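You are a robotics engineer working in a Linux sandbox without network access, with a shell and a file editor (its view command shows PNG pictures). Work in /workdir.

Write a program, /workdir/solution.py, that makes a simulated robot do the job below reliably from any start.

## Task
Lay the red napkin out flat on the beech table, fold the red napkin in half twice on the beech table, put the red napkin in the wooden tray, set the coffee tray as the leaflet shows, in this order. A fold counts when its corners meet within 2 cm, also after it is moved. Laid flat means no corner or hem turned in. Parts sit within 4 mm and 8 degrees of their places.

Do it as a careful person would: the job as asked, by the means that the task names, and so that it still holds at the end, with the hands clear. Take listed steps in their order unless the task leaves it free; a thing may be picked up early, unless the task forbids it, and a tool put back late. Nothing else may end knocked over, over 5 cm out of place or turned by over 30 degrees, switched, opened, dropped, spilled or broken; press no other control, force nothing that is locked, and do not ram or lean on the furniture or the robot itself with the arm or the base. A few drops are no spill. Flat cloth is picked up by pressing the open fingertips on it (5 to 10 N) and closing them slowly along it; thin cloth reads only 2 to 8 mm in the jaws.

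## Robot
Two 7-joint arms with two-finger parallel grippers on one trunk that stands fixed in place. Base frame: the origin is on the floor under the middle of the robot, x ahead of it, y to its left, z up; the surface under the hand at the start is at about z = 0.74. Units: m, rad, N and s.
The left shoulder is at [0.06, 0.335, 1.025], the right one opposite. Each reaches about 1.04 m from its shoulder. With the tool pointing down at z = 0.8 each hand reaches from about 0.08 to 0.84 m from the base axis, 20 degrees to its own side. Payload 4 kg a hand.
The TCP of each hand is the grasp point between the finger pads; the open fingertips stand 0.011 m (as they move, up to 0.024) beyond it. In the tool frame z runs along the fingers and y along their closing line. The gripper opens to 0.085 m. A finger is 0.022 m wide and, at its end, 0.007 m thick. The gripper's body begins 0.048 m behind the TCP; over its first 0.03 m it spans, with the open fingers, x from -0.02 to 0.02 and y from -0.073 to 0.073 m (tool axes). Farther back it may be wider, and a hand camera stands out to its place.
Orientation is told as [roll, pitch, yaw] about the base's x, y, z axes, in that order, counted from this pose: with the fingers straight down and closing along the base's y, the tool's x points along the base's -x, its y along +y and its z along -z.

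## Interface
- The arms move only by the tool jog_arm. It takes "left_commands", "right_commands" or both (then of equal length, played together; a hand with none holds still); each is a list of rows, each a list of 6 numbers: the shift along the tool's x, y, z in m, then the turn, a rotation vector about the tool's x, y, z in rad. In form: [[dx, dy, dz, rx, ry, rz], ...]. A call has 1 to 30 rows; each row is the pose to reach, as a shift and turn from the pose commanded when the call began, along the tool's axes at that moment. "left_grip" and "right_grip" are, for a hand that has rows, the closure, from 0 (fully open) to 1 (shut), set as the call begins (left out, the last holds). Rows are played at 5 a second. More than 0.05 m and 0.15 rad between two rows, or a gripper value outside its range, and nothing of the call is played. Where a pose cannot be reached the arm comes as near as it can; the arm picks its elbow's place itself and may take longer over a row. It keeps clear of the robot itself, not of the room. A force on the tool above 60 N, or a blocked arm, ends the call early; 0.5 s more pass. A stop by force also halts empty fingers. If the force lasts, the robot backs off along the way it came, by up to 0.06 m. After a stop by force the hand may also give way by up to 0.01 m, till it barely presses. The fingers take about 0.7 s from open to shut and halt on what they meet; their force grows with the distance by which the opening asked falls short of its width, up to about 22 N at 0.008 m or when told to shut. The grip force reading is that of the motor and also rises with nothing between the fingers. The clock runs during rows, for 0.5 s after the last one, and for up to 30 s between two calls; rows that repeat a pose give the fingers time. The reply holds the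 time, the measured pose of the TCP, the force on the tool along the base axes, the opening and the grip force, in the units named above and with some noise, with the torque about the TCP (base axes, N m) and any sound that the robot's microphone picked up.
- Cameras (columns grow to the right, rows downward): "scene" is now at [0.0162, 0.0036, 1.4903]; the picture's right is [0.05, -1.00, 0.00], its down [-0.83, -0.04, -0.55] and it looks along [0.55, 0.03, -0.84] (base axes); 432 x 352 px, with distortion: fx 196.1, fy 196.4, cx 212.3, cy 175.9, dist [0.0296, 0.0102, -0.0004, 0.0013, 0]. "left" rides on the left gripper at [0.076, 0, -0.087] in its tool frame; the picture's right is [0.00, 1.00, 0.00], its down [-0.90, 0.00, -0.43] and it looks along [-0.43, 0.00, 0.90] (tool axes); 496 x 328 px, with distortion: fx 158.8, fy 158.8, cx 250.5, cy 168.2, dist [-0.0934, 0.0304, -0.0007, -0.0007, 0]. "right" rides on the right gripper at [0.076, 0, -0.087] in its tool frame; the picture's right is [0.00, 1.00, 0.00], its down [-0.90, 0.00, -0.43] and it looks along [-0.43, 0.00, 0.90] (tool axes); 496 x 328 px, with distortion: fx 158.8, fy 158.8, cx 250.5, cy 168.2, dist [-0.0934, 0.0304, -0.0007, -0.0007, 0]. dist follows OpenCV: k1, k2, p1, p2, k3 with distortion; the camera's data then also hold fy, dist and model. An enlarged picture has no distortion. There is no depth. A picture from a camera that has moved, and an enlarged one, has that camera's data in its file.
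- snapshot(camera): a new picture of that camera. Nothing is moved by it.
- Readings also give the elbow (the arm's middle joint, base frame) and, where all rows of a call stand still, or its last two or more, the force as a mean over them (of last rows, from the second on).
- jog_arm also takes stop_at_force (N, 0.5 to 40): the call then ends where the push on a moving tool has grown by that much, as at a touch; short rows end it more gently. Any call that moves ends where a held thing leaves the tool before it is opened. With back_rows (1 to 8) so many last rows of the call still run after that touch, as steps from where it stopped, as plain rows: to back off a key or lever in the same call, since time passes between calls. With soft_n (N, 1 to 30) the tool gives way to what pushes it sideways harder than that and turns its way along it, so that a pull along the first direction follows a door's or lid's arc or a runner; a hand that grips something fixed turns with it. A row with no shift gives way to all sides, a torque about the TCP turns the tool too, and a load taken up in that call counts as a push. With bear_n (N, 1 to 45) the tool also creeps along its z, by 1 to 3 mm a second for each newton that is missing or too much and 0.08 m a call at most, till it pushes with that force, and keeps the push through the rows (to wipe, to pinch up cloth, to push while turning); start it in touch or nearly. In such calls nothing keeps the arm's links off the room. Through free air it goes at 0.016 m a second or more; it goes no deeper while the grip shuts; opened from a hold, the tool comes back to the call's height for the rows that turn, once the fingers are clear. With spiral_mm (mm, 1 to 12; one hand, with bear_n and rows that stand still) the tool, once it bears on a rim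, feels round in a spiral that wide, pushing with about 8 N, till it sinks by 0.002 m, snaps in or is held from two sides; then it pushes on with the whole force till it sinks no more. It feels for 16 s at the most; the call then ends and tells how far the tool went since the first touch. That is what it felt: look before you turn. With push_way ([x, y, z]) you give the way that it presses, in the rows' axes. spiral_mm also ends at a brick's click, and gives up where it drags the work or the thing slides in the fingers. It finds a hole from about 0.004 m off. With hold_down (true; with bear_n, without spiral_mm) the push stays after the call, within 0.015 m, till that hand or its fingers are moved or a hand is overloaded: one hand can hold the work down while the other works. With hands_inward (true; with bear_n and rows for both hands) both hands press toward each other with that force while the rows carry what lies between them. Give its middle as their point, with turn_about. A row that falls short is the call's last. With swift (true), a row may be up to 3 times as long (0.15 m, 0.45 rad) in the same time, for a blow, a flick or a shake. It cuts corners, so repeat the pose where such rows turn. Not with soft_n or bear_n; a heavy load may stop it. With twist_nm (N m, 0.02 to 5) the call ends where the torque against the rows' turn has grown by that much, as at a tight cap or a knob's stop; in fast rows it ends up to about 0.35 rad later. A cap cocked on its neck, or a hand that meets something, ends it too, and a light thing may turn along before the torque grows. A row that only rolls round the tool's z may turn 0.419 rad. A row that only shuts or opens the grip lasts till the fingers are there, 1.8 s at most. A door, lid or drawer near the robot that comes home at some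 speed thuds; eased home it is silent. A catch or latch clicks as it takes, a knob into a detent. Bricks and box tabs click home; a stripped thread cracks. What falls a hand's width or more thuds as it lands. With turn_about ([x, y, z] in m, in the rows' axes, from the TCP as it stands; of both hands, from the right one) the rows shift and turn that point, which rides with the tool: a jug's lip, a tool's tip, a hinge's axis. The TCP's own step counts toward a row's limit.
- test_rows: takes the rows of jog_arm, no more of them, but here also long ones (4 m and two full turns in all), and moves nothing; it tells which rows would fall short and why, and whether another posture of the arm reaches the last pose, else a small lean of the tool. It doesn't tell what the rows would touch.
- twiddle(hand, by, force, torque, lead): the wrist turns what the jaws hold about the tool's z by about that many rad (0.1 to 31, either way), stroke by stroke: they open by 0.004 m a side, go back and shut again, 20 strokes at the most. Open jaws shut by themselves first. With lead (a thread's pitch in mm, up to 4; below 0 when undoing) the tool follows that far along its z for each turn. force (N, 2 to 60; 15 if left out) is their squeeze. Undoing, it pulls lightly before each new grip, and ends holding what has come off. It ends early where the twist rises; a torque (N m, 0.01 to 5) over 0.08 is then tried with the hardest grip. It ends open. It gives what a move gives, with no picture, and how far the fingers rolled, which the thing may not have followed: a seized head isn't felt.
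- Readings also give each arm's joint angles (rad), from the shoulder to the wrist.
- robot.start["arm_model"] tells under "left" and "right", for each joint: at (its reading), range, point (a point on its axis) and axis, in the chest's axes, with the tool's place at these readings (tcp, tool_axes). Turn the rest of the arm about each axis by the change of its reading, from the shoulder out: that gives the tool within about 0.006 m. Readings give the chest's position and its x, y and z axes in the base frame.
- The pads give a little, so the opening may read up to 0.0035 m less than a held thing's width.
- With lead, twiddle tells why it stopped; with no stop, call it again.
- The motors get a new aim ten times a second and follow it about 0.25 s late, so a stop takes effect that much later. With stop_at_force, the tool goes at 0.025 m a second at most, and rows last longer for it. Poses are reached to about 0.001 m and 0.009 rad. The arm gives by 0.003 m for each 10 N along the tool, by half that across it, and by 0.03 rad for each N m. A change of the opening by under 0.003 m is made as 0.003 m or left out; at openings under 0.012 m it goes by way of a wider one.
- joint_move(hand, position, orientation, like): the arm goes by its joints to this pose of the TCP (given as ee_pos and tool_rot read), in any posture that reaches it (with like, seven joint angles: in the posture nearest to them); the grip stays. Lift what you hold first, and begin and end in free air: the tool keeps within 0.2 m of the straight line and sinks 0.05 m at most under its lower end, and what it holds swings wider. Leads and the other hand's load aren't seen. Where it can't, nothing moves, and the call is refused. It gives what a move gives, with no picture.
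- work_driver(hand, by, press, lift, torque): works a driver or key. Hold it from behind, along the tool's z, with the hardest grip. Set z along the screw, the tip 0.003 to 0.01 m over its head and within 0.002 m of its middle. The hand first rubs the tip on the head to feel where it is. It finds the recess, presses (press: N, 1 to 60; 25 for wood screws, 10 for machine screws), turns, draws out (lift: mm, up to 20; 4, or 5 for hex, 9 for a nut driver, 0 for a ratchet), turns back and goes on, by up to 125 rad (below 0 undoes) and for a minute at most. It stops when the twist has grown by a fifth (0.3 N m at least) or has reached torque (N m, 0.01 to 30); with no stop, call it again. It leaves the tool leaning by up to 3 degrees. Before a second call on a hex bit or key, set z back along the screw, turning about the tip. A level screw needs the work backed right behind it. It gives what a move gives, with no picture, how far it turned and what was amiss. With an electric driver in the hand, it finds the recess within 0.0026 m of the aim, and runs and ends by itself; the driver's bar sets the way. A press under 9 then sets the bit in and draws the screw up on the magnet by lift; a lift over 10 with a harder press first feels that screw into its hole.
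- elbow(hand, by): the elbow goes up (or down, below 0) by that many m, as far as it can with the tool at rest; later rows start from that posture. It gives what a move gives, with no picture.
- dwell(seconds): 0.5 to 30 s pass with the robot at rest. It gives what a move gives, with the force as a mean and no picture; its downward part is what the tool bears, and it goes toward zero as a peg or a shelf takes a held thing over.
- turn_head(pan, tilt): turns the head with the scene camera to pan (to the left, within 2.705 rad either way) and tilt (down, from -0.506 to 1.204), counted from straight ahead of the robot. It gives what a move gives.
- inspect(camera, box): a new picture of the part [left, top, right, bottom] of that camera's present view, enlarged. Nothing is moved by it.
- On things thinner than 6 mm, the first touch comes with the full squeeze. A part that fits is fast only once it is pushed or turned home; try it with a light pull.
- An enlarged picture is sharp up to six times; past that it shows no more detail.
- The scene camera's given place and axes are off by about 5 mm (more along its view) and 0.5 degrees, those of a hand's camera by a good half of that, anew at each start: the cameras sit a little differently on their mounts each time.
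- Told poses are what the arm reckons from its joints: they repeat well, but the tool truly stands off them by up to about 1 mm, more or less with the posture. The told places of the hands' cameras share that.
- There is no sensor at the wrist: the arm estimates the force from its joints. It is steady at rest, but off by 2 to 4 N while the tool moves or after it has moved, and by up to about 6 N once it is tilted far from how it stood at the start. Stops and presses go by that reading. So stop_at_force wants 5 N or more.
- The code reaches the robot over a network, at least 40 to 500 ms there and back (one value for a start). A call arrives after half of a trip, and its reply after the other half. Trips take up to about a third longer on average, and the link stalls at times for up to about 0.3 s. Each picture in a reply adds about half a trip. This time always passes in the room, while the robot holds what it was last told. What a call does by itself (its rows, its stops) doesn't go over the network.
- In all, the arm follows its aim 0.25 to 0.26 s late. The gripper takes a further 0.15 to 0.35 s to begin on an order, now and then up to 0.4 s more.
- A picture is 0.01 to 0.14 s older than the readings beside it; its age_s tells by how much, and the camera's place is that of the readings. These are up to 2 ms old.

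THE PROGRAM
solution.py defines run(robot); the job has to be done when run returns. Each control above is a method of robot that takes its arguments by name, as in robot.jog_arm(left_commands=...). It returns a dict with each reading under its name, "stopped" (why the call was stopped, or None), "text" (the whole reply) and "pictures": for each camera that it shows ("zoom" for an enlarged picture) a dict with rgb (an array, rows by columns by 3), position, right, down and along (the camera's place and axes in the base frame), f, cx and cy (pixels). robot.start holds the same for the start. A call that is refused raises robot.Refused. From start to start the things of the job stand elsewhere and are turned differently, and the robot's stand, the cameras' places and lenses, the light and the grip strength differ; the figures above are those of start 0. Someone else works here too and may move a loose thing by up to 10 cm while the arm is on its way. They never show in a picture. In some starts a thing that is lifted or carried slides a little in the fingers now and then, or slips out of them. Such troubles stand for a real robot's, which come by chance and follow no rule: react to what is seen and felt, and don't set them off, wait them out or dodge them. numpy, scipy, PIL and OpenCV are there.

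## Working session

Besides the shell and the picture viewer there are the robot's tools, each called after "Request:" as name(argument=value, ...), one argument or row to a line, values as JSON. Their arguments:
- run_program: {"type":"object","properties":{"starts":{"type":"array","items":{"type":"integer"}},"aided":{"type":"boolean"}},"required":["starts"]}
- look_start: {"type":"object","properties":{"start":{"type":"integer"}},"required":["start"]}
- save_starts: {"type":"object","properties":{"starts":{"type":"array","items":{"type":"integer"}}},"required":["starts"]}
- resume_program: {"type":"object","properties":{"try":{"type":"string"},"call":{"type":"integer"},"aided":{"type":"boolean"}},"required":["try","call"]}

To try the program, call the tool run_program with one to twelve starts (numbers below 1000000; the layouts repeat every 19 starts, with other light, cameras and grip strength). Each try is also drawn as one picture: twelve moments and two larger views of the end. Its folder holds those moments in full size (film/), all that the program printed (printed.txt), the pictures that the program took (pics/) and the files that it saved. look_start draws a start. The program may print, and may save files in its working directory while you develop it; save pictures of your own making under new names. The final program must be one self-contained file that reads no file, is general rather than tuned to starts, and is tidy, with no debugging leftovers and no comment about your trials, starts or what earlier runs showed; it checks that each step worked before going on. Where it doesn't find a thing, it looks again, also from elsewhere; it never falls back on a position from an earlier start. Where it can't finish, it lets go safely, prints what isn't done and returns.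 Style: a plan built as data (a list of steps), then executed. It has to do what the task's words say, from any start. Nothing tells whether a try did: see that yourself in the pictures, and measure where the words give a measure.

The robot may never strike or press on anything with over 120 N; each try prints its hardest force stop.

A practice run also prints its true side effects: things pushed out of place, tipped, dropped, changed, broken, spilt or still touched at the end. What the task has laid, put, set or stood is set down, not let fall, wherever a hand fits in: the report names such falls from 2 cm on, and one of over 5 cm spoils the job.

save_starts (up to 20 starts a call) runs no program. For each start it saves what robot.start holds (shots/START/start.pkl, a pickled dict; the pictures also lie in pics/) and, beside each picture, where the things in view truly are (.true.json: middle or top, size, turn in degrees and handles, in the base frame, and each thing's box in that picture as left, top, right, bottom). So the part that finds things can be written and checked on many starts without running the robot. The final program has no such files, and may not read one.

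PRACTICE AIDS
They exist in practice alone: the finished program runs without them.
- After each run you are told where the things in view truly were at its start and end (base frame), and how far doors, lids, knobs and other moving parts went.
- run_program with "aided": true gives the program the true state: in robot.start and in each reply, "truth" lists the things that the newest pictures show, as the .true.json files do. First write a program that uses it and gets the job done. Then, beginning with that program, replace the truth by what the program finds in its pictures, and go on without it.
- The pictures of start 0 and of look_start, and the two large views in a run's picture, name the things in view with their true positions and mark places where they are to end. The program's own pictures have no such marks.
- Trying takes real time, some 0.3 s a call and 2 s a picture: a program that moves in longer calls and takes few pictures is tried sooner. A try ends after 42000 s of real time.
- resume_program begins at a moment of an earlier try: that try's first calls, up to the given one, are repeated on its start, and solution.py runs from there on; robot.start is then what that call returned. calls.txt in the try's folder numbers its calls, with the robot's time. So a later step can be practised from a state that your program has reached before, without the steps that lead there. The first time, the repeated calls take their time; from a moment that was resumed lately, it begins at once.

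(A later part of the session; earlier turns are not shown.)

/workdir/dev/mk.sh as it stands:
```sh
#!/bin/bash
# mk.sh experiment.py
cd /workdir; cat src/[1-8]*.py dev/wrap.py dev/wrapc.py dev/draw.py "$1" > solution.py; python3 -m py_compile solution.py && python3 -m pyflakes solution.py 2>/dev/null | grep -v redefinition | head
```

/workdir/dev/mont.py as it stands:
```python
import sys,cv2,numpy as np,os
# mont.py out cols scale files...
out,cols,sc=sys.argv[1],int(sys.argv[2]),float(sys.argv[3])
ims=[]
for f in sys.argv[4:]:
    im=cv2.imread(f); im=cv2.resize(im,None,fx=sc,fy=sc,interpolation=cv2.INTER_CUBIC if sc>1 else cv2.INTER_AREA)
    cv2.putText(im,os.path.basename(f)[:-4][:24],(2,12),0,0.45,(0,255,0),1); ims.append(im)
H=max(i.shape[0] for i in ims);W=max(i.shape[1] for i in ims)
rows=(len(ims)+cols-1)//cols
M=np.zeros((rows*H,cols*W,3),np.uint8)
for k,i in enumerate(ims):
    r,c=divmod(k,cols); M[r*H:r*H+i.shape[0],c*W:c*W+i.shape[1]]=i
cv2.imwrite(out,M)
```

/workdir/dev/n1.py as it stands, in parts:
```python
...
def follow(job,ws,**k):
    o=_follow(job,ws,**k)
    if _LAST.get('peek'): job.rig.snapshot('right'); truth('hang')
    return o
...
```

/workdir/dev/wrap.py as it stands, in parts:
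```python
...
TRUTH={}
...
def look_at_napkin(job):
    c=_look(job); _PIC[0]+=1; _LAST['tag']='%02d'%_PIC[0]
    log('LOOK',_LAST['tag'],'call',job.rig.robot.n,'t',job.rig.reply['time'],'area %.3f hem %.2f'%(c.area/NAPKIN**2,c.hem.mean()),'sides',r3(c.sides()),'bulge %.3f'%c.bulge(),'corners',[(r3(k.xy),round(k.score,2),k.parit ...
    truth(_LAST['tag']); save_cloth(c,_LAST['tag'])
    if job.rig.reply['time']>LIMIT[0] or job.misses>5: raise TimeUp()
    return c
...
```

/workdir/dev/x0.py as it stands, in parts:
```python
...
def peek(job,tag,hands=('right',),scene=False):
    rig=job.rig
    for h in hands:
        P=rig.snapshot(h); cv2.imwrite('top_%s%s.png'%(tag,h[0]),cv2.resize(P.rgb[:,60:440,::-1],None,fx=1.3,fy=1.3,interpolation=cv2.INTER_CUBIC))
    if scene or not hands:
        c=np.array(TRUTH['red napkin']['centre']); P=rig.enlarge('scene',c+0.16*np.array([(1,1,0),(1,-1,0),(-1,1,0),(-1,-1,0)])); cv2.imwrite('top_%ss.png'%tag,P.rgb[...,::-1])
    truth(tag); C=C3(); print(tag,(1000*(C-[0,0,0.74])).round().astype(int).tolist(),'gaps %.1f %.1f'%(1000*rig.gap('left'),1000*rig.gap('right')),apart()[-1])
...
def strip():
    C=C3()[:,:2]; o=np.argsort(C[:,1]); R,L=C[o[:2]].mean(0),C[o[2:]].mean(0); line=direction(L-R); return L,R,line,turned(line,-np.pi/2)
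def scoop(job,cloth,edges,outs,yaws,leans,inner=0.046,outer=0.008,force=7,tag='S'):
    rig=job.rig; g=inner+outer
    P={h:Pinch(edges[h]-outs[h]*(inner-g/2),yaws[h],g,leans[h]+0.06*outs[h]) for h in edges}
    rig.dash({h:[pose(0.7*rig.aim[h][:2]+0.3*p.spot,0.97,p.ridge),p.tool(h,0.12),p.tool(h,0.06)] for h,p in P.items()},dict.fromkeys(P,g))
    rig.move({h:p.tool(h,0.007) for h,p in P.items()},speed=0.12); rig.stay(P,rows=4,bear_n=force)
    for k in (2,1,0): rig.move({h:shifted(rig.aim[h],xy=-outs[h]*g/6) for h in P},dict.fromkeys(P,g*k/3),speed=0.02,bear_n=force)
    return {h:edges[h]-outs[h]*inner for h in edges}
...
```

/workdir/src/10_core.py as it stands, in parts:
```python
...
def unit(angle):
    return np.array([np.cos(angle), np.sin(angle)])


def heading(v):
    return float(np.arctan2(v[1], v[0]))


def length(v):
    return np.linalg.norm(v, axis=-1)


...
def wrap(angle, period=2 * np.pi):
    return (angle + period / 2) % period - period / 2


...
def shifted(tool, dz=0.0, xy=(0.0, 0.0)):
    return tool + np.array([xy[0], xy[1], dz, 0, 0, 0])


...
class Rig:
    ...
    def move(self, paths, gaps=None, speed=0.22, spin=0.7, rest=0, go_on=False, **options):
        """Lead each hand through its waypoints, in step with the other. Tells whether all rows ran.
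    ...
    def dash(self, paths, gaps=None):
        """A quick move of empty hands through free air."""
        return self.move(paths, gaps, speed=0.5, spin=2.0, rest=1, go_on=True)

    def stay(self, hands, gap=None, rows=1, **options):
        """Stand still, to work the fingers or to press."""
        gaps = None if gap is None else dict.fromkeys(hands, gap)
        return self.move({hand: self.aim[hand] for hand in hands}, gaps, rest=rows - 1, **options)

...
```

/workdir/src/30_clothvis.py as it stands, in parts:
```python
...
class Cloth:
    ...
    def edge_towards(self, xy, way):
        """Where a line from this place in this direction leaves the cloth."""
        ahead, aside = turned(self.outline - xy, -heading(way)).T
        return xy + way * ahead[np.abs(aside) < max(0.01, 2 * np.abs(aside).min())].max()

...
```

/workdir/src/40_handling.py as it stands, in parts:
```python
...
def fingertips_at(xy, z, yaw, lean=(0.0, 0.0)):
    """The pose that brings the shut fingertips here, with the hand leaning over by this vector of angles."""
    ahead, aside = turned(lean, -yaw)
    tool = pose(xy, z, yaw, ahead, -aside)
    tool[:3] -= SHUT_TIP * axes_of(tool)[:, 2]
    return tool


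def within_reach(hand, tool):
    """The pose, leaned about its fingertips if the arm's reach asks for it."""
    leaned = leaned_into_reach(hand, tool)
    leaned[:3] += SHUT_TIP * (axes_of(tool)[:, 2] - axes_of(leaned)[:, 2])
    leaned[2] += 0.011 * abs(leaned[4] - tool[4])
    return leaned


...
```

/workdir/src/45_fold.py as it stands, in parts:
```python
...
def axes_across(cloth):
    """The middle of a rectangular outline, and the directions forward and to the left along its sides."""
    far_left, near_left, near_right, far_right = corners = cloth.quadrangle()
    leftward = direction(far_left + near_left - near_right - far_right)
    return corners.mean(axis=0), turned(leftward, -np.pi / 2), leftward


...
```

```bash
cd /workdir; cd runs/017_start33; ls; sed 's/ q\[[^]]*\]//g' log.txt | cut -c1-230 | tail -42; cd ../..; python3 dev/mont.py /tmp/m0.png 4 1 runs/017_start33/top_{Bl,Br,Cr,Dl,Dr,El,Er,Fl,Fr,Gs}.png
```

```text
calls.txt
film
film.png
log.txt
pics
printed.txt
solution.py
top_01.png
top_02.png
top_As.png
top_Bl.png
top_Br.png
top_Cl.png
top_Cr.png
top_Dl.png
top_Dr.png
top_El.png
top_Er.png
top_Fl.png
top_Fr.png
top_Gs.png
NEAR True {'left': [1.0,-2.0],'right': [1.0,-2.0]}
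#7 jog_ 4 {} t 125.3  L [.384,.127,.766] [0,0,1.59] F[0,1.0,2.0] gap 0.0419 R [.387,-.134,.767] [0,0,-1.55] F[0,0,2.0] gap 0.0419
#8 jog_ 4 {'bear_n': 7} t 126.6  L [.384,.127,.764] [0,0,1.59] F[-1.0,0,6.0] gap 0.0419 R [.387,-.134,.764] [0,0,-1.55] F[-1.0,0,3.0] gap 0.0419
#9 jog_ 4 {'bear_n': 7,'left_grip': 1.0,'right_grip': 1.0} t 130.0  L [.384,.127,.766] [0,0,1.59] F[-1.0,1.0,6.0] gap 0.002 R [.386,-.134,.765] [0,0,-1.56] F[-2.0,1.0,7.0] gap 0.002
#10 jog_ 28 {} t 136.1  L [.427,.13,.77] [.5,0,1.56] F[-1.0,0,2.0] gap 0.002 R [.428,-.131,.77] [-.5,0,-1.57] F[-1.0,1.0,1.0] gap 0.002
#11 jog_ 2 {'left_grip': 0.76,'right_grip': 0.76} t 137.9  L [.427,.13,.77] [.5,0,1.56] F[-1.0,0,2.0] gap 0.0201 R [.428,-.131,.77] [-.5,0,-1.57] F[-1.0,2.0,1.0] gap 0.0201
#12 jog_ 6 {} t 139.8  L [.472,.13,.84] [.5,0,1.56] F[-1.0,0,1.0] gap 0.0201 R [.473,-.13,.84] [-.5,0,-1.57] F[-1.0,2.0,1.0] gap 0.0201
#13 jog_ 6 {'swift': True} t 141.7  L [.42,.299,1.018] [0,0,1.57] F[1.0,0,1.0] gap 0.0201 R [.42,-.29,1.018] [0,0,-1.57] F[0,0,.0] gap 0.0201
#14 inspect scene
LOOK 02 call 14 t 141.7 area 0.504 hem 0.96 sides [.144,.292,.145,.291] bulge 0.006 corners [([.427,.147],.92,0),([.281,.148],.92,0),([.285,-.146],.88,1),([.431,-.146],.92,1)]
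TRUE 02 0.52 0.751 [[.286,-.15,.741],[.286,-.15,.743],[.283,.146,.742],[.283,.145,.741]] [0,1,295,295,296,296]
#15 inspect scene
TRUE A 0.52 0.751 [[.286,-.15,.741],[.286,-.15,.743],[.283,.146,.742],[.283,.145,.741]] [0,1,295,295,296,296]
#16 jog_ 10 {'swift': True,'right_grip': 0.36,'left_grip': 0.36} t 145.8  L [.42,-.132,.816] [-.06,-.06,-3.13] F[-1.0,1.0,2.0] gap 0.0541 R [.298,-.133,.819] [.06,-.06,.02] F[-1.0,0,1.0] gap 0.0541
#17 jog_ 3 {} t 147.0  L [.421,-.13,.768] [-.06,-.06,-3.13] F[-1.0,1.0,3.0] gap 0.0541 R [.298,-.133,.765] [.06,-.06,.01] F[-1.0,1.0,3.0] gap 0.0541
#18 jog_ 4 {'bear_n': 7} t 148.3  L [.421,-.13,.763] [-.06,-.06,-3.13] F[-1.0,1.0,4.0] gap 0.0541 R [.299,-.133,.762] [.06,-.06,.01] F[0,1.0,4.0] gap 0.0541
#19 jog_ 3 {'bear_n': 7,'right_grip': 0.58,'left_grip': 0.58} t 149.5  L [.421,-.124,.765] [-.05,-.06,-3.14] F[-1.0,-3.0,7.0] gap 0.037 R [.298,-.126,.764] [.04,-.06,.02] F[0,-4.0,9.0] gap 0.0373
#20 jog_ 3 {'bear_n': 7,'right_grip': 0.79,'left_grip': 0.79} t 151.1  L [.42,-.115,.766] [-.05,-.06,-3.14] F[-2.0,-3.0,7.0] gap 0.0175 R [.298,-.115,.765] [.06,-.06,.02] F[-1.0,-2.0,6.0] gap 0.0175
#21 jog_ 3 {'bear_n': 7,'right_grip': 1.0,'left_grip': 1.0} t 152.8  L [.42,-.104,.765] [-.05,-.06,-3.14] F[-2.0,-2.0,5.0] gap 0.0017 R [.299,-.106,.766] [.06,-.06,.02] F[0,-1.0,6.0] gap 0.0033
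#22 snapshot left
#23 snapshot right
TRUE B 0.44 0.76 [[.292,-.105,.743],[.295,-.105,.744],[.282,.146,.742],[.283,.145,.741]] [1,3,250,250,251,251]
#24 jog_ 9 {} t 155.4  L [.419,.004,.852] [.2,-.06,-3.13] F[-2.0,0,2.0] gap 0.0017 R [.297,.003,.851] [-.2,-.06,.01] F[0,0,.0] gap 0.0033
#25 snapshot left
#26 snapshot right
TRUE C 0.31 0.844 [[.29,-.003,.829],[.293,-.002,.831],[.282,.146,.742],[.283,.145,.741]] [1,3,147,148,148,149]
#27 jog_ 8 {} t 157.7  L [.418,.108,.775] [.59,-.06,-3.13] F[-2.0,-1.0,3.0] gap 0.0017 R [.297,.106,.772] [-.6,-.06,.0] F[1.0,2.0,1.0] gap 0.0033
#28 snapshot left
#29 snapshot right
TRUE D 0.27 0.767 [[.289,.093,.754],[.292,.094,.756],[.282,.146,.742],[.283,.145,.741]] [1,3,51,52,52,53]
#30 jog_ 2 {'left_grip': 0.65,'right_grip': 0.65} t 159.3  L [.418,.108,.774] [.59,-.06,-3.13] F[-1.0,0,3.0] gap 0.0297 R [.296,.106,.773] [-.6,-.06,.0] F[0,3.0,3.0] gap 0.03
#31 snapshot left
#32 snapshot right
TRUE E 0.27 0.77 [[.289,.079,.761],[.29,.09,.747],[.283,.148,.747],[.285,.148,.741]] [2,11,58,58,69,69]
#33 jog_ 8 {} t 161.6  L [.418,.148,.854] [.59,-.06,-3.13] F[0,2.0,1.0] gap 0.0297 R [.296,.147,.852] [-.6,-.06,.0] F[1.0,2.0,1.0] gap 0.03
#34 snapshot left
#35 snapshot right
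TRUE F 0.26 0.763 [[.286,.128,.758],[.29,.115,.757],[.288,.16,.742],[.288,.16,.741]] [0,13,32,32,45,45]
#36 jog_ 8 {'swift': True} t 167.3  L [.42,.299,1.02] [0,-.01,1.57] F[-1.0,0,2.0] gap 0.0297 R [.419,-.29,1.017] [0,0,-1.58] F[0,1.0,1.0] gap 0.03
#37 inspect scene
TRUE G 0.26 0.763 [[.286,.128,.758],[.29,.115,.757],[.288,.16,.742],[.288,.16,.741]] [0,13,32,32,45,45]
END 1798680242.26947
```

View /tmp/m0.png

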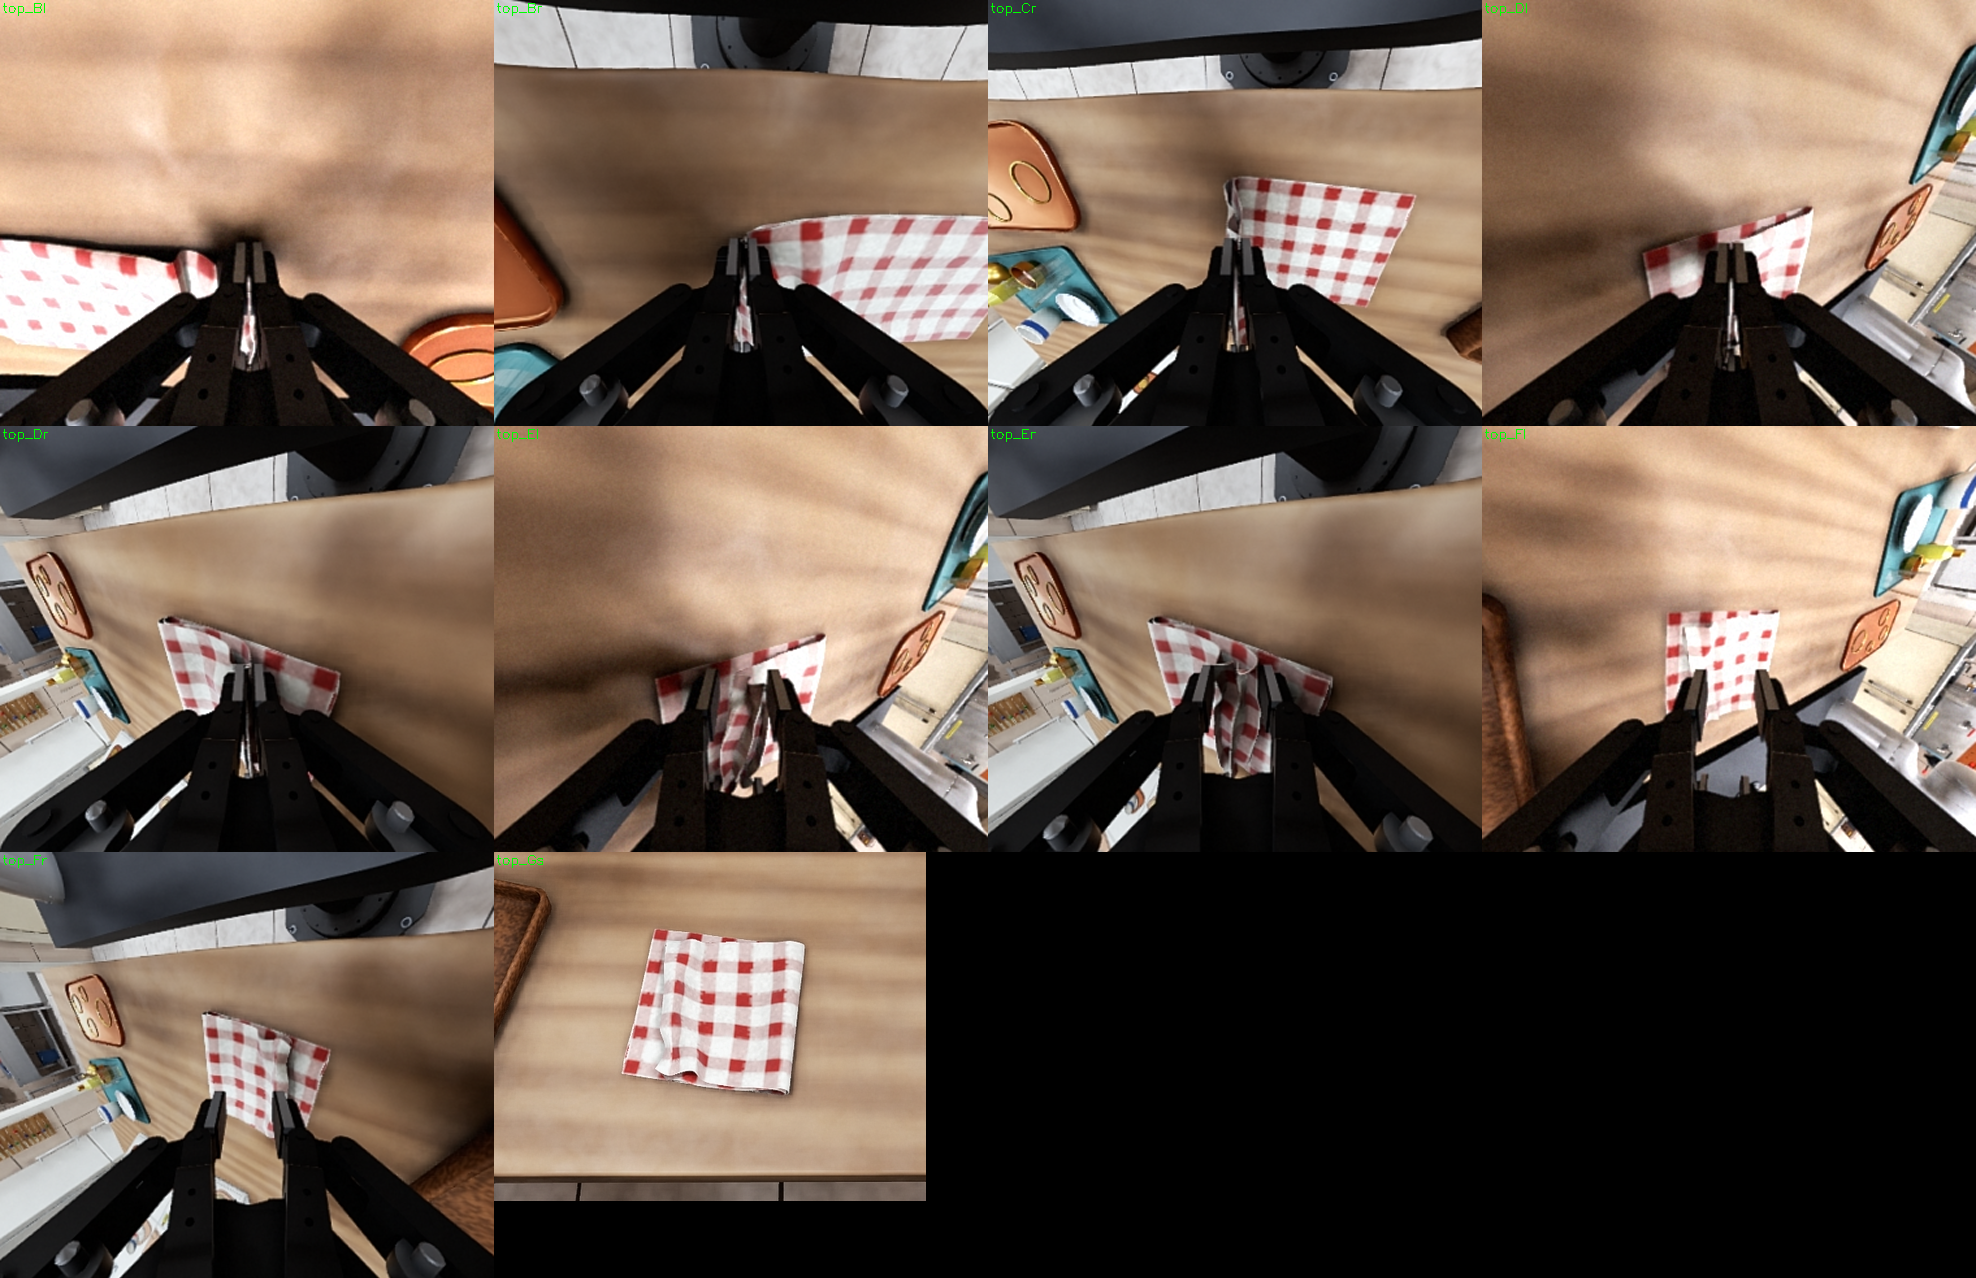

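```bash
cd /workdir; tail -3 runs/017_start33/calls.txt; wc -l runs/017_start33/calls.txt; cat >> dev/x0.py <<'E'
def quarter(job,guess):
    cloth=look_at_napkin(job); middle,forward,leftward=axes_across(cloth)
    out=max((forward,-forward,leftward,-leftward),key=lambda v:v@guess)
    return cloth,cloth.edge_towards(middle,out),out
def hang(job,guess,centre,way,floor,tag,inner=0.046,yaw=None,back=0.0):
    rig=job.rig; cloth,edge,out=quarter(job,guess)
    yaw=np.pi/2+wrap(heading(out),np.pi) if yaw is None else yaw
    if yaw<0.8: yaw+=np.pi
    tip=scoop(job,cloth,{'left':edge},{'left':out},{'left':yaw},{'left':np.zeros(2)},inner=inner)['left']; peek(job,tag+'1',('left',))
    follow(job,[{'left':fingertips_at(tip-b*out,z,yaw)} for b,z in((0.02,0.80),(0.06,0.875))],speed=0.15,rest=1); peek(job,tag+'2',())
    yaw+=wrap(heading(way)-heading(out))
    follow(job,[{'left':within_reach('left',fingertips_at(centre+a*way,z,yaw))} for a,z in((-0.16,0.875),(-0.15,0.85),(-0.08,0.815),(-0.02,0.785),(0.025,floor+0.007))],speed=0.12,spin=0.5,rest=1)
    peek(job,tag+'3',('left',))
    rig.stay(['left'],rows=2,bear_n=4)
    for gap in (0.018,0.036,0.054): rig.move({'left':shifted(rig.aim['left'],xy=(0.009-back)*way)},{'left':gap},speed=0.025,go_on=True,bear_n=4)
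    rig.move({'left':shifted(rig.aim['left'],0.1)},speed=0.12,go_on=True); peek(job,tag+'4',('left',))
E
cat > dev/x1.py <<'E'
def body(job):
    hang(job,-Y,np.array([0.37,0.03]),-Y,0.74,'H')
    t=TRUTH['wooden tray']; way=-unit(np.pi/2+wrap(np.radians(t['yaw']),np.pi/2))
    hang(job,-Y,np.array(t['centre'][:2]),way,0.745,'T')
E
cat dev/x0.py dev/x1.py > /tmp/x.py; dev/mk.sh /tmp/x.py
```

```text
106 161.8 s snapshot
107 167.3 s jog_arm
108 167.4 s inspect
108 runs/017_start33/calls.txt
```

Request:
resume_program(
  try="017_start33",
  call=108,
  aided=true,
)

```text
start 33: the program ran to its end; ended at 221 s after 40 calls; force stops 0; side effects: guest basket was pushed out of place; picture: runs/018_start33/film.png
truly, at the start (base frame, m): red napkin middle [0.363, -0.114, 0.758], its own corners [[0.373, -0.104, 0.741], [0.487, -0.116, 0.742], [0.338, -0.164, 0.773], [0.219, -0.091, 0.741]], 27% lying open; beech table top [0.6, -0.07, 0.74], turned -90.0 degrees; wooden tray inside top [0.376, 0.291, 0.745], turned -103.0 degrees; copper coffee tray middle [0.303, -0.367, 0.745], turned -84.0 degrees; coffee saucer middle [0.543, -0.323, 0.754], turned -75.0 degrees; small water tumbler middle [0.443, -0.32, 0.78], turned -75.0 degrees; brass sweet dish middle [0.468, -0.398, 0.757], turned -75.0 degrees; lemon cologne bottle middle [0.502, -0.451, 0.784], turned -75.0 degrees; guest cup middle [0.618, -0.442, 0.772], turned -17.0 degrees; domed dish lid middle [0.498, -0.513, 0.767], turned -75.0 degrees; crockery tray middle [0.526, -0.402, 0.744], turned -75.0 degrees; coffee tray leaflet middle [0.737, -0.135, 0.873], turned -81.0 degrees; wooden tray middle [0.376, 0.291, 0.754], turned -103.0 degrees
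truly, at the end (base frame, m): red napkin middle [0.369, 0.396, 0.75], its own corners [[0.316, 0.452, 0.765], [0.322, 0.462, 0.762], [0.316, 0.488, 0.746], [0.33, 0.472, 0.745]], 26% lying open; beech table top [0.6, -0.07, 0.74], turned -90.0 degrees; wooden tray inside top [0.375, 0.388, 0.745], turned -103.0 degrees; copper coffee tray middle [0.303, -0.367, 0.745], turned -84.0 degrees; coffee saucer middle [0.543, -0.323, 0.754], turned -75.0 degrees; small water tumbler middle [0.443, -0.32, 0.78], turned -75.0 degrees; brass sweet dish middle [0.468, -0.398, 0.757], turned -75.0 degrees; lemon cologne bottle middle [0.502, -0.451, 0.784], turned -75.0 degrees; guest cup middle [0.618, -0.442, 0.772], turned -17.0 degrees; domed dish lid middle [0.498, -0.513, 0.767], turned -75.0 degrees; wooden tray middle [0.375, 0.388, 0.754], turned -103.0 degrees; crockery tray middle [0.526, -0.402, 0.744], turned -75.0 degrees; coffee tray leaflet middle [0.737, -0.135, 0.873], turned -81.0 degrees
H1 [[289, 135, 18], [292, 122, 15], [289, 168, 2], [290, 167, 1]] gaps 5.0 30.0 46
H2 [[291, 134, 50], [297, 133, 38], [286, 106, 14], [299, 96, 10]] gaps 4.0 30.0 38
H3 [[305, 85, 21], [309, 100, 16], [295, 122, 1], [313, 110, 0]] gaps 4.0 30.0 38
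H4 [[306, 78, 22], [310, 91, 17], [297, 115, 1], [314, 102, 0]] gaps 54.5 30.0 38
T1 [[303, 85, 20], [308, 98, 18], [293, 122, 2], [311, 109, 0]] gaps 6.9 30.0 38
T2 [[299, 86, 52], [304, 86, 41], [307, 49, 15], [325, 56, 21]] gaps 4.3 30.0 39
T3 [[317, 458, 28], [323, 468, 26], [316, 495, 17], [329, 472, 6]] gaps 4.3 30.0 37
T4 [[316, 452, 25], [322, 462, 22], [316, 488, 6], [330, 472, 5]] gaps 54.5 30.0 35
```

```bash
cd /workdir; grep -E "^(START|END)" runs/018_start33/log.txt runs/017_start33/log.txt; python3 dev/mont.py /tmp/m0.png 4 1 runs/018_start33/top_{H1l,H2s,H3l,H4l,T1l,T2s,T3l,T4l}.png
```

```text
runs/018_start33/log.txt:START 1798681389.9255092
runs/018_start33/log.txt:END 1798681975.5153341
runs/017_start33/log.txt:START 1798679672.286309
runs/017_start33/log.txt:END 1798680242.26947
```

View /tmp/m0.png

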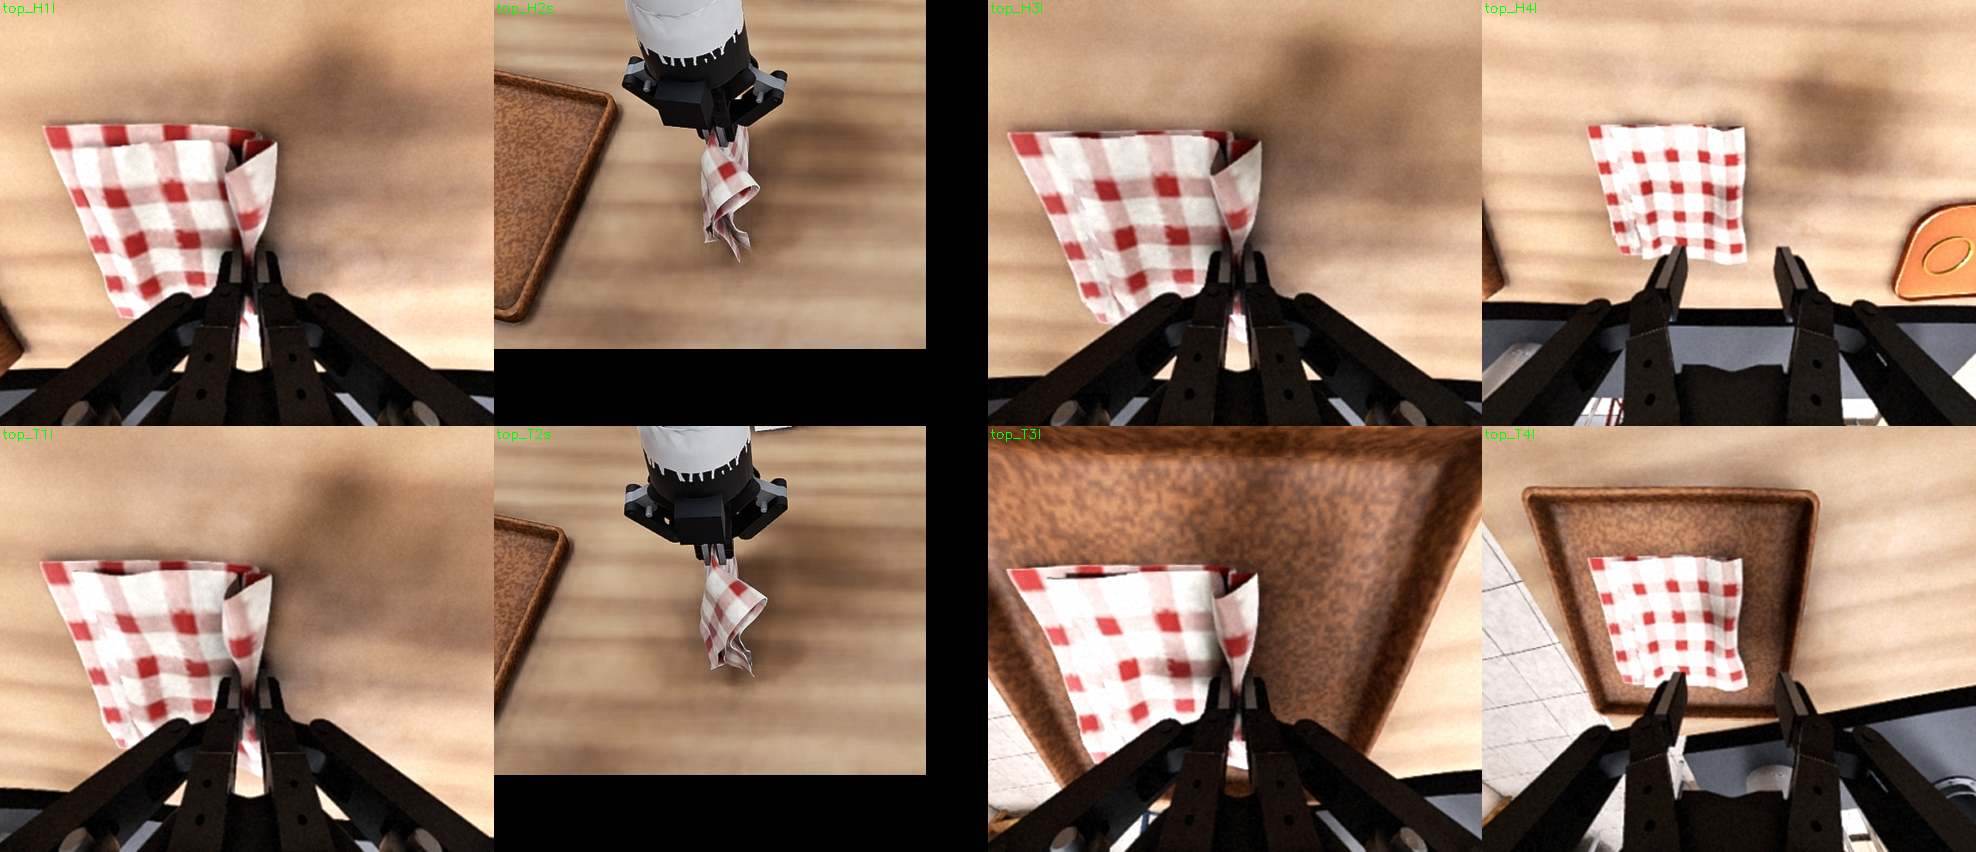

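```bash
cd /workdir; cat > dev/x1.py <<'E'
def body(job):
    rig=job.rig
    L,R,line,w=strip(); yaw=heading(w)+np.pi; h='left'
    tip=scoop(job,None,{h:R+0.074*w},{h:-line},{h:yaw},{h:np.zeros(2)})[h]; peek(job,'B',(h,))
    half=length(L-R)/2-0.046
    def one(s,z,lean): return {h:fingertips_at(tip+(half+s)*line,z,yaw,lean*line)}
    follow(job,[one(-0.08,0.785,0),one(-0.04,0.82,0.1),one(0,0.83,0.25)],speed=0.12,rest=1); peek(job,'C',(h,),True)
    follow(job,[one(0.04,0.82,0.45),one(0.08,0.785,0.65),one(0.098,0.757,0.8)],speed=0.12,rest=1); peek(job,'D',(h,))
    up=np.append(-line*np.cos(0.8),np.sin(0.8))
    for g in (0.025,0.05): rig.move({h:shifted(rig.aim[h],0.0125*up[2],0.0125*up[:2])},{h:g},speed=0.03,go_on=True)
    peek(job,'E',(h,))
    rig.move({h:[shifted(rig.aim[h],0.003,line*0.04)]},speed=0.06,go_on=True); peek(job,'F',(h,))
    rig.move({h:[shifted(rig.aim[h],0.08,line*0.01)]},speed=0.15,go_on=True); peek(job,'G',(h,),True)
E
cat dev/x0.py dev/x1.py > /tmp/x.py; dev/mk.sh /tmp/x.py; sed -n 84,86p runs/017_start33/calls.txt
```

```text
84 141.7 s jog_arm
85 141.8 s inspect
86 142.1 s inspect
```

Request:
resume_program(
  try="017_start33",
  call=85,
  aided=true,
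)

```text
start 33: the program ran to its end; ended at 162 s after 21 calls; force stops 0; side effects: guest basket was pushed out of place; picture: runs/019_start33/film.png
truly, at the start (base frame, m): red napkin middle [0.363, -0.114, 0.758], its own corners [[0.373, -0.104, 0.741], [0.487, -0.116, 0.742], [0.338, -0.164, 0.773], [0.219, -0.091, 0.741]], 27% lying open; beech table top [0.6, -0.07, 0.74], turned -90.0 degrees; wooden tray inside top [0.376, 0.291, 0.745], turned -103.0 degrees; copper coffee tray middle [0.303, -0.367, 0.745], turned -84.0 degrees; coffee saucer middle [0.543, -0.323, 0.754], turned -75.0 degrees; small water tumbler middle [0.443, -0.32, 0.78], turned -75.0 degrees; brass sweet dish middle [0.468, -0.398, 0.757], turned -75.0 degrees; lemon cologne bottle middle [0.502, -0.451, 0.784], turned -75.0 degrees; guest cup middle [0.618, -0.442, 0.772], turned -17.0 degrees; domed dish lid middle [0.498, -0.513, 0.767], turned -75.0 degrees; crockery tray middle [0.526, -0.402, 0.744], turned -75.0 degrees; coffee tray leaflet middle [0.737, -0.135, 0.873], turned -81.0 degrees; wooden tray middle [0.376, 0.291, 0.754], turned -103.0 degrees
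truly, at the end (base frame, m): red napkin middle [0.35, 0.074, 0.744], its own corners [[0.297, 0.137, 0.75], [0.291, 0.149, 0.747], [0.283, 0.149, 0.742], [0.283, 0.147, 0.741]], 27% lying open; beech table top [0.6, -0.07, 0.74], turned -90.0 degrees; wooden tray inside top [0.375, 0.388, 0.745], turned -103.0 degrees; copper coffee tray middle [0.303, -0.367, 0.745], turned -84.0 degrees; coffee saucer middle [0.543, -0.323, 0.754], turned -75.0 degrees; small water tumbler middle [0.443, -0.32, 0.78], turned -75.0 degrees; brass sweet dish middle [0.468, -0.398, 0.757], turned -75.0 degrees; lemon cologne bottle middle [0.502, -0.451, 0.784], turned -75.0 degrees; guest cup middle [0.618, -0.442, 0.772], turned -17.0 degrees; domed dish lid middle [0.498, -0.513, 0.767], turned -75.0 degrees; wooden tray middle [0.375, 0.388, 0.754], turned -103.0 degrees; crockery tray middle [0.526, -0.402, 0.744], turned -75.0 degrees; coffee tray leaflet middle [0.737, -0.135, 0.873], turned -81.0 degrees
B [[325, -135, 8], [318, -138, 4], [283, 148, 2], [283, 147, 1]] gaps 2.3 20.1 288
C [[326, -25, 111], [307, -27, 108], [283, 148, 2], [283, 147, 1]] gaps 2.3 20.1 178
D [[325, 88, 48], [303, 92, 49], [283, 149, 2], [283, 147, 1]] gaps 2.3 20.1 74
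E [[299, 115, 38], [292, 119, 45], [283, 149, 2], [283, 147, 1]] gaps 50.5 20.1 37
F [[297, 137, 10], [291, 149, 7], [283, 149, 2], [283, 147, 1]] gaps 50.5 20.1 18
G [[297, 137, 10], [291, 149, 7], [283, 149, 2], [283, 147, 1]] gaps 50.5 20.1 18
```

```bash
cd /workdir; python3 dev/mont.py /tmp/m0.png 4 1 runs/019_start33/top_{Bl,Cl,Cs,Dl,El,Fl,Gl,Gs}.png
```

```text
(no output)
```

View /tmp/m0.png

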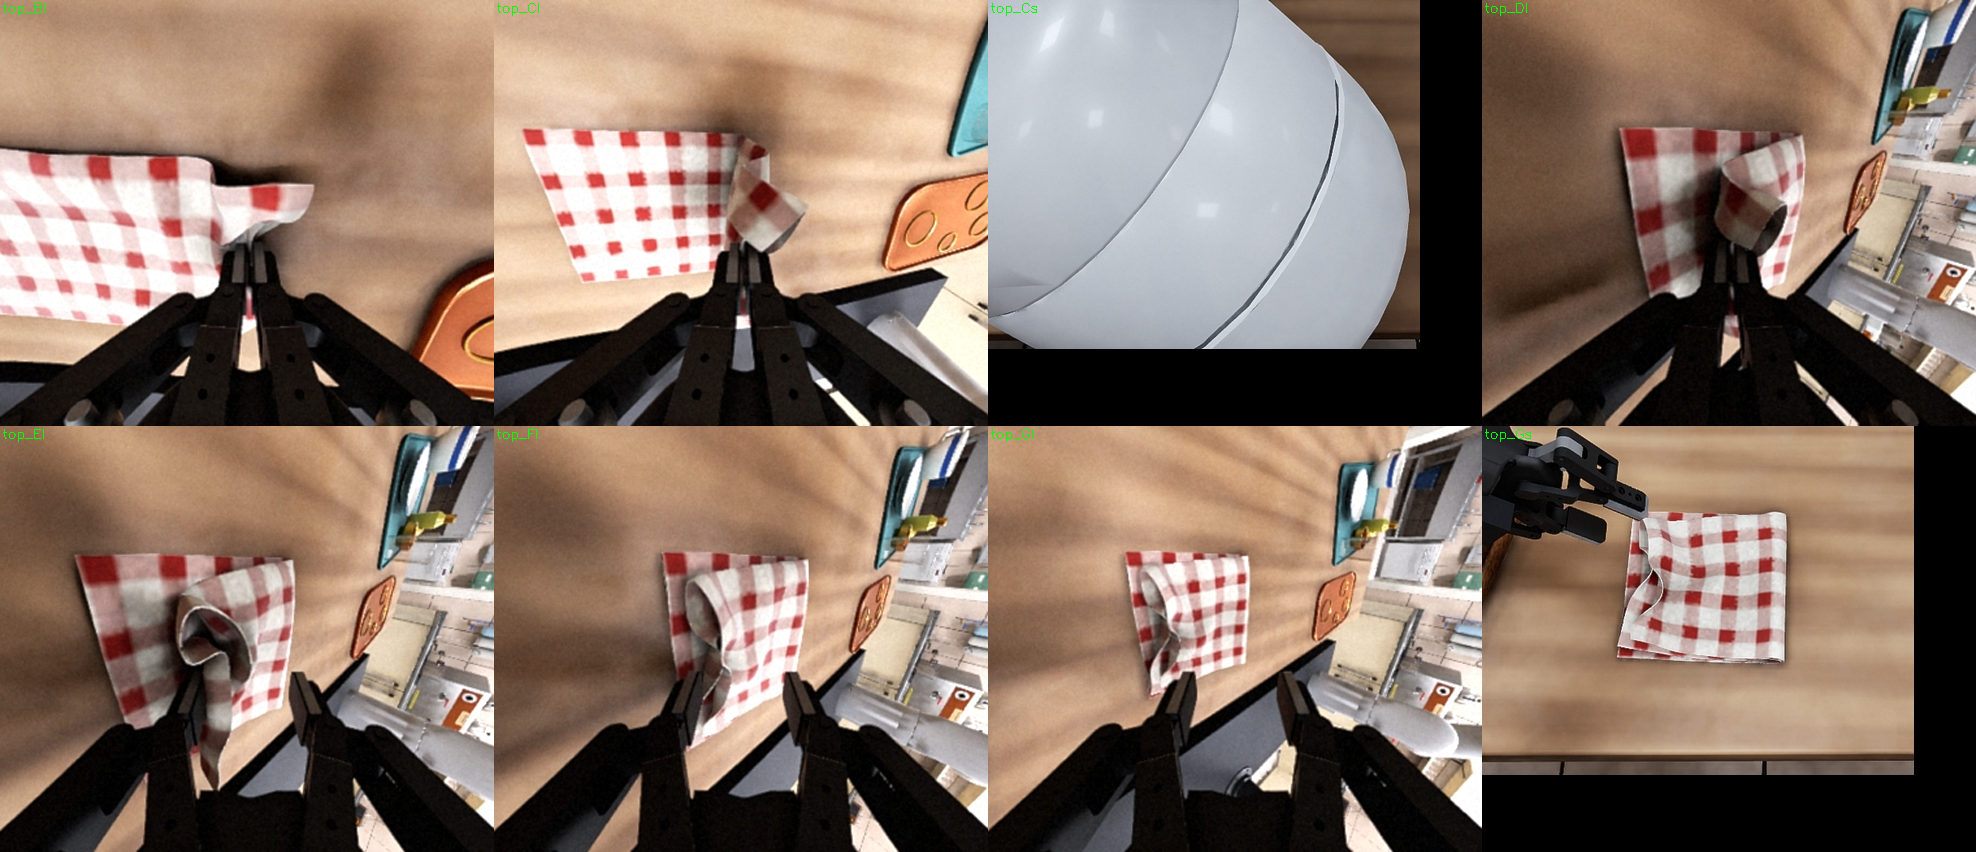

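```bash
cd /workdir; tail -1 runs/019_start33/calls.txt; cat >> dev/x0.py <<'E'
def iron(job,edge,line,yaw,tag,z=0.749):
    rig=job.rig; h='left'
    rig.dash({h:fingertips_at(edge-0.062*line,0.81,yaw)},{h:0.0})
    rig.move({h:[fingertips_at(edge-0.062*line,z,yaw),fingertips_at(edge-0.014*line,z,yaw)]},speed=0.08,rest=1); peek(job,tag+'1',(h,))
    rig.stay([h],rows=5,bear_n=8); peek(job,tag+'2',(h,))
    rig.move({h:shifted(rig.aim[h],0.1)},speed=0.15); peek(job,tag+'3',(h,))
E
cat > dev/x1.py <<'E'
def body(job):
    iron(job,np.array([0.357,0.148]),Y,np.pi,'I')
    t=TRUTH['wooden tray']; way=-unit(np.pi/2+wrap(np.radians(t['yaw']),np.pi/2))
    hang(job,-Y,np.array(t['centre'][:2]),way,0.745,'T')
E
cat dev/x0.py dev/x1.py > /tmp/x.py; dev/mk.sh /tmp/x.py
```

```text
106 162.2 s inspect
```

Request:
resume_program(
  try="019_start33",
  call=106,
  aided=true,
)

```text
start 33: the program ran to its end; ended at 199 s after 28 calls; force stops 0; side effects: guest basket was pushed out of place; picture: runs/020_start33/film.png
truly, at the start (base frame, m): red napkin middle [0.363, -0.114, 0.758], its own corners [[0.373, -0.104, 0.741], [0.487, -0.116, 0.742], [0.338, -0.164, 0.773], [0.219, -0.091, 0.741]], 27% lying open; beech table top [0.6, -0.07, 0.74], turned -90.0 degrees; wooden tray inside top [0.376, 0.291, 0.745], turned -103.0 degrees; copper coffee tray middle [0.303, -0.367, 0.745], turned -84.0 degrees; coffee saucer middle [0.543, -0.323, 0.754], turned -75.0 degrees; small water tumbler middle [0.443, -0.32, 0.78], turned -75.0 degrees; brass sweet dish middle [0.468, -0.398, 0.757], turned -75.0 degrees; lemon cologne bottle middle [0.502, -0.451, 0.784], turned -75.0 degrees; guest cup middle [0.618, -0.442, 0.772], turned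 -17.0 degrees; domed dish lid middle [0.498, -0.513, 0.767], turned -75.0 degrees; crockery tray middle [0.526, -0.402, 0.744], turned -75.0 degrees; coffee tray leaflet middle [0.737, -0.135, 0.873], turned -81.0 degrees; wooden tray middle [0.376, 0.291, 0.754], turned -103.0 degrees
truly, at the end (base frame, m): red napkin middle [0.376, 0.402, 0.752], its own corners [[0.316, 0.467, 0.747], [0.328, 0.484, 0.746], [0.314, 0.481, 0.746], [0.377, 0.468, 0.746]], 25% lying open; beech table top [0.6, -0.07, 0.74], turned -90.0 degrees; wooden tray inside top [0.375, 0.388, 0.745], turned -103.0 degrees; copper coffee tray middle [0.303, -0.367, 0.745], turned -84.0 degrees; coffee saucer middle [0.543, -0.323, 0.754], turned -75.0 degrees; small water tumbler middle [0.443, -0.32, 0.78], turned -75.0 degrees; brass sweet dish middle [0.468, -0.398, 0.757], turned -75.0 degrees; lemon cologne bottle middle [0.502, -0.451, 0.784], turned -75.0 degrees; guest cup middle [0.618, -0.442, 0.772], turned -17.0 degrees; domed dish lid middle [0.498, -0.513, 0.767], turned -75.0 degrees; wooden tray middle [0.375, 0.388, 0.754], turned -103.0 degrees; crockery tray middle [0.526, -0.402, 0.744], turned -75.0 degrees; coffee tray leaflet middle [0.737, -0.135, 0.873], turned -81.0 degrees
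I1 [[289, 149, 3], [288, 154, 2], [283, 149, 2], [283, 148, 1]] gaps 0.0 20.1 7
I2 [[289, 149, 3], [288, 154, 2], [283, 149, 2], [283, 148, 1]] gaps 0.0 20.1 7
I3 [[290, 149, 3], [288, 154, 2], [283, 149, 2], [283, 147, 1]] gaps 0.0 20.1 8
T1 [[284, 146, 4], [282, 154, 2], [279, 149, 2], [279, 147, 1]] gaps 7.9 20.1 8
T2 [[276, 129, 48], [284, 126, 24], [299, 92, 21], [308, 92, 17]] gaps 2.6 20.1 48
T3 [[317, 469, 7], [328, 486, 6], [314, 483, 6], [378, 471, 6]] gaps 2.6 20.1 65
T4 [[316, 467, 7], [328, 484, 6], [314, 481, 6], [377, 468, 6]] gaps 53.5 20.1 64
```

```bash
cd /workdir; python3 dev/mont.py /tmp/m0.png 4 1 runs/020_start33/top_{I1l,I2l,I3l,01,T1l,T2s,T3l,T4l}.png
```

```text
(no output)
```

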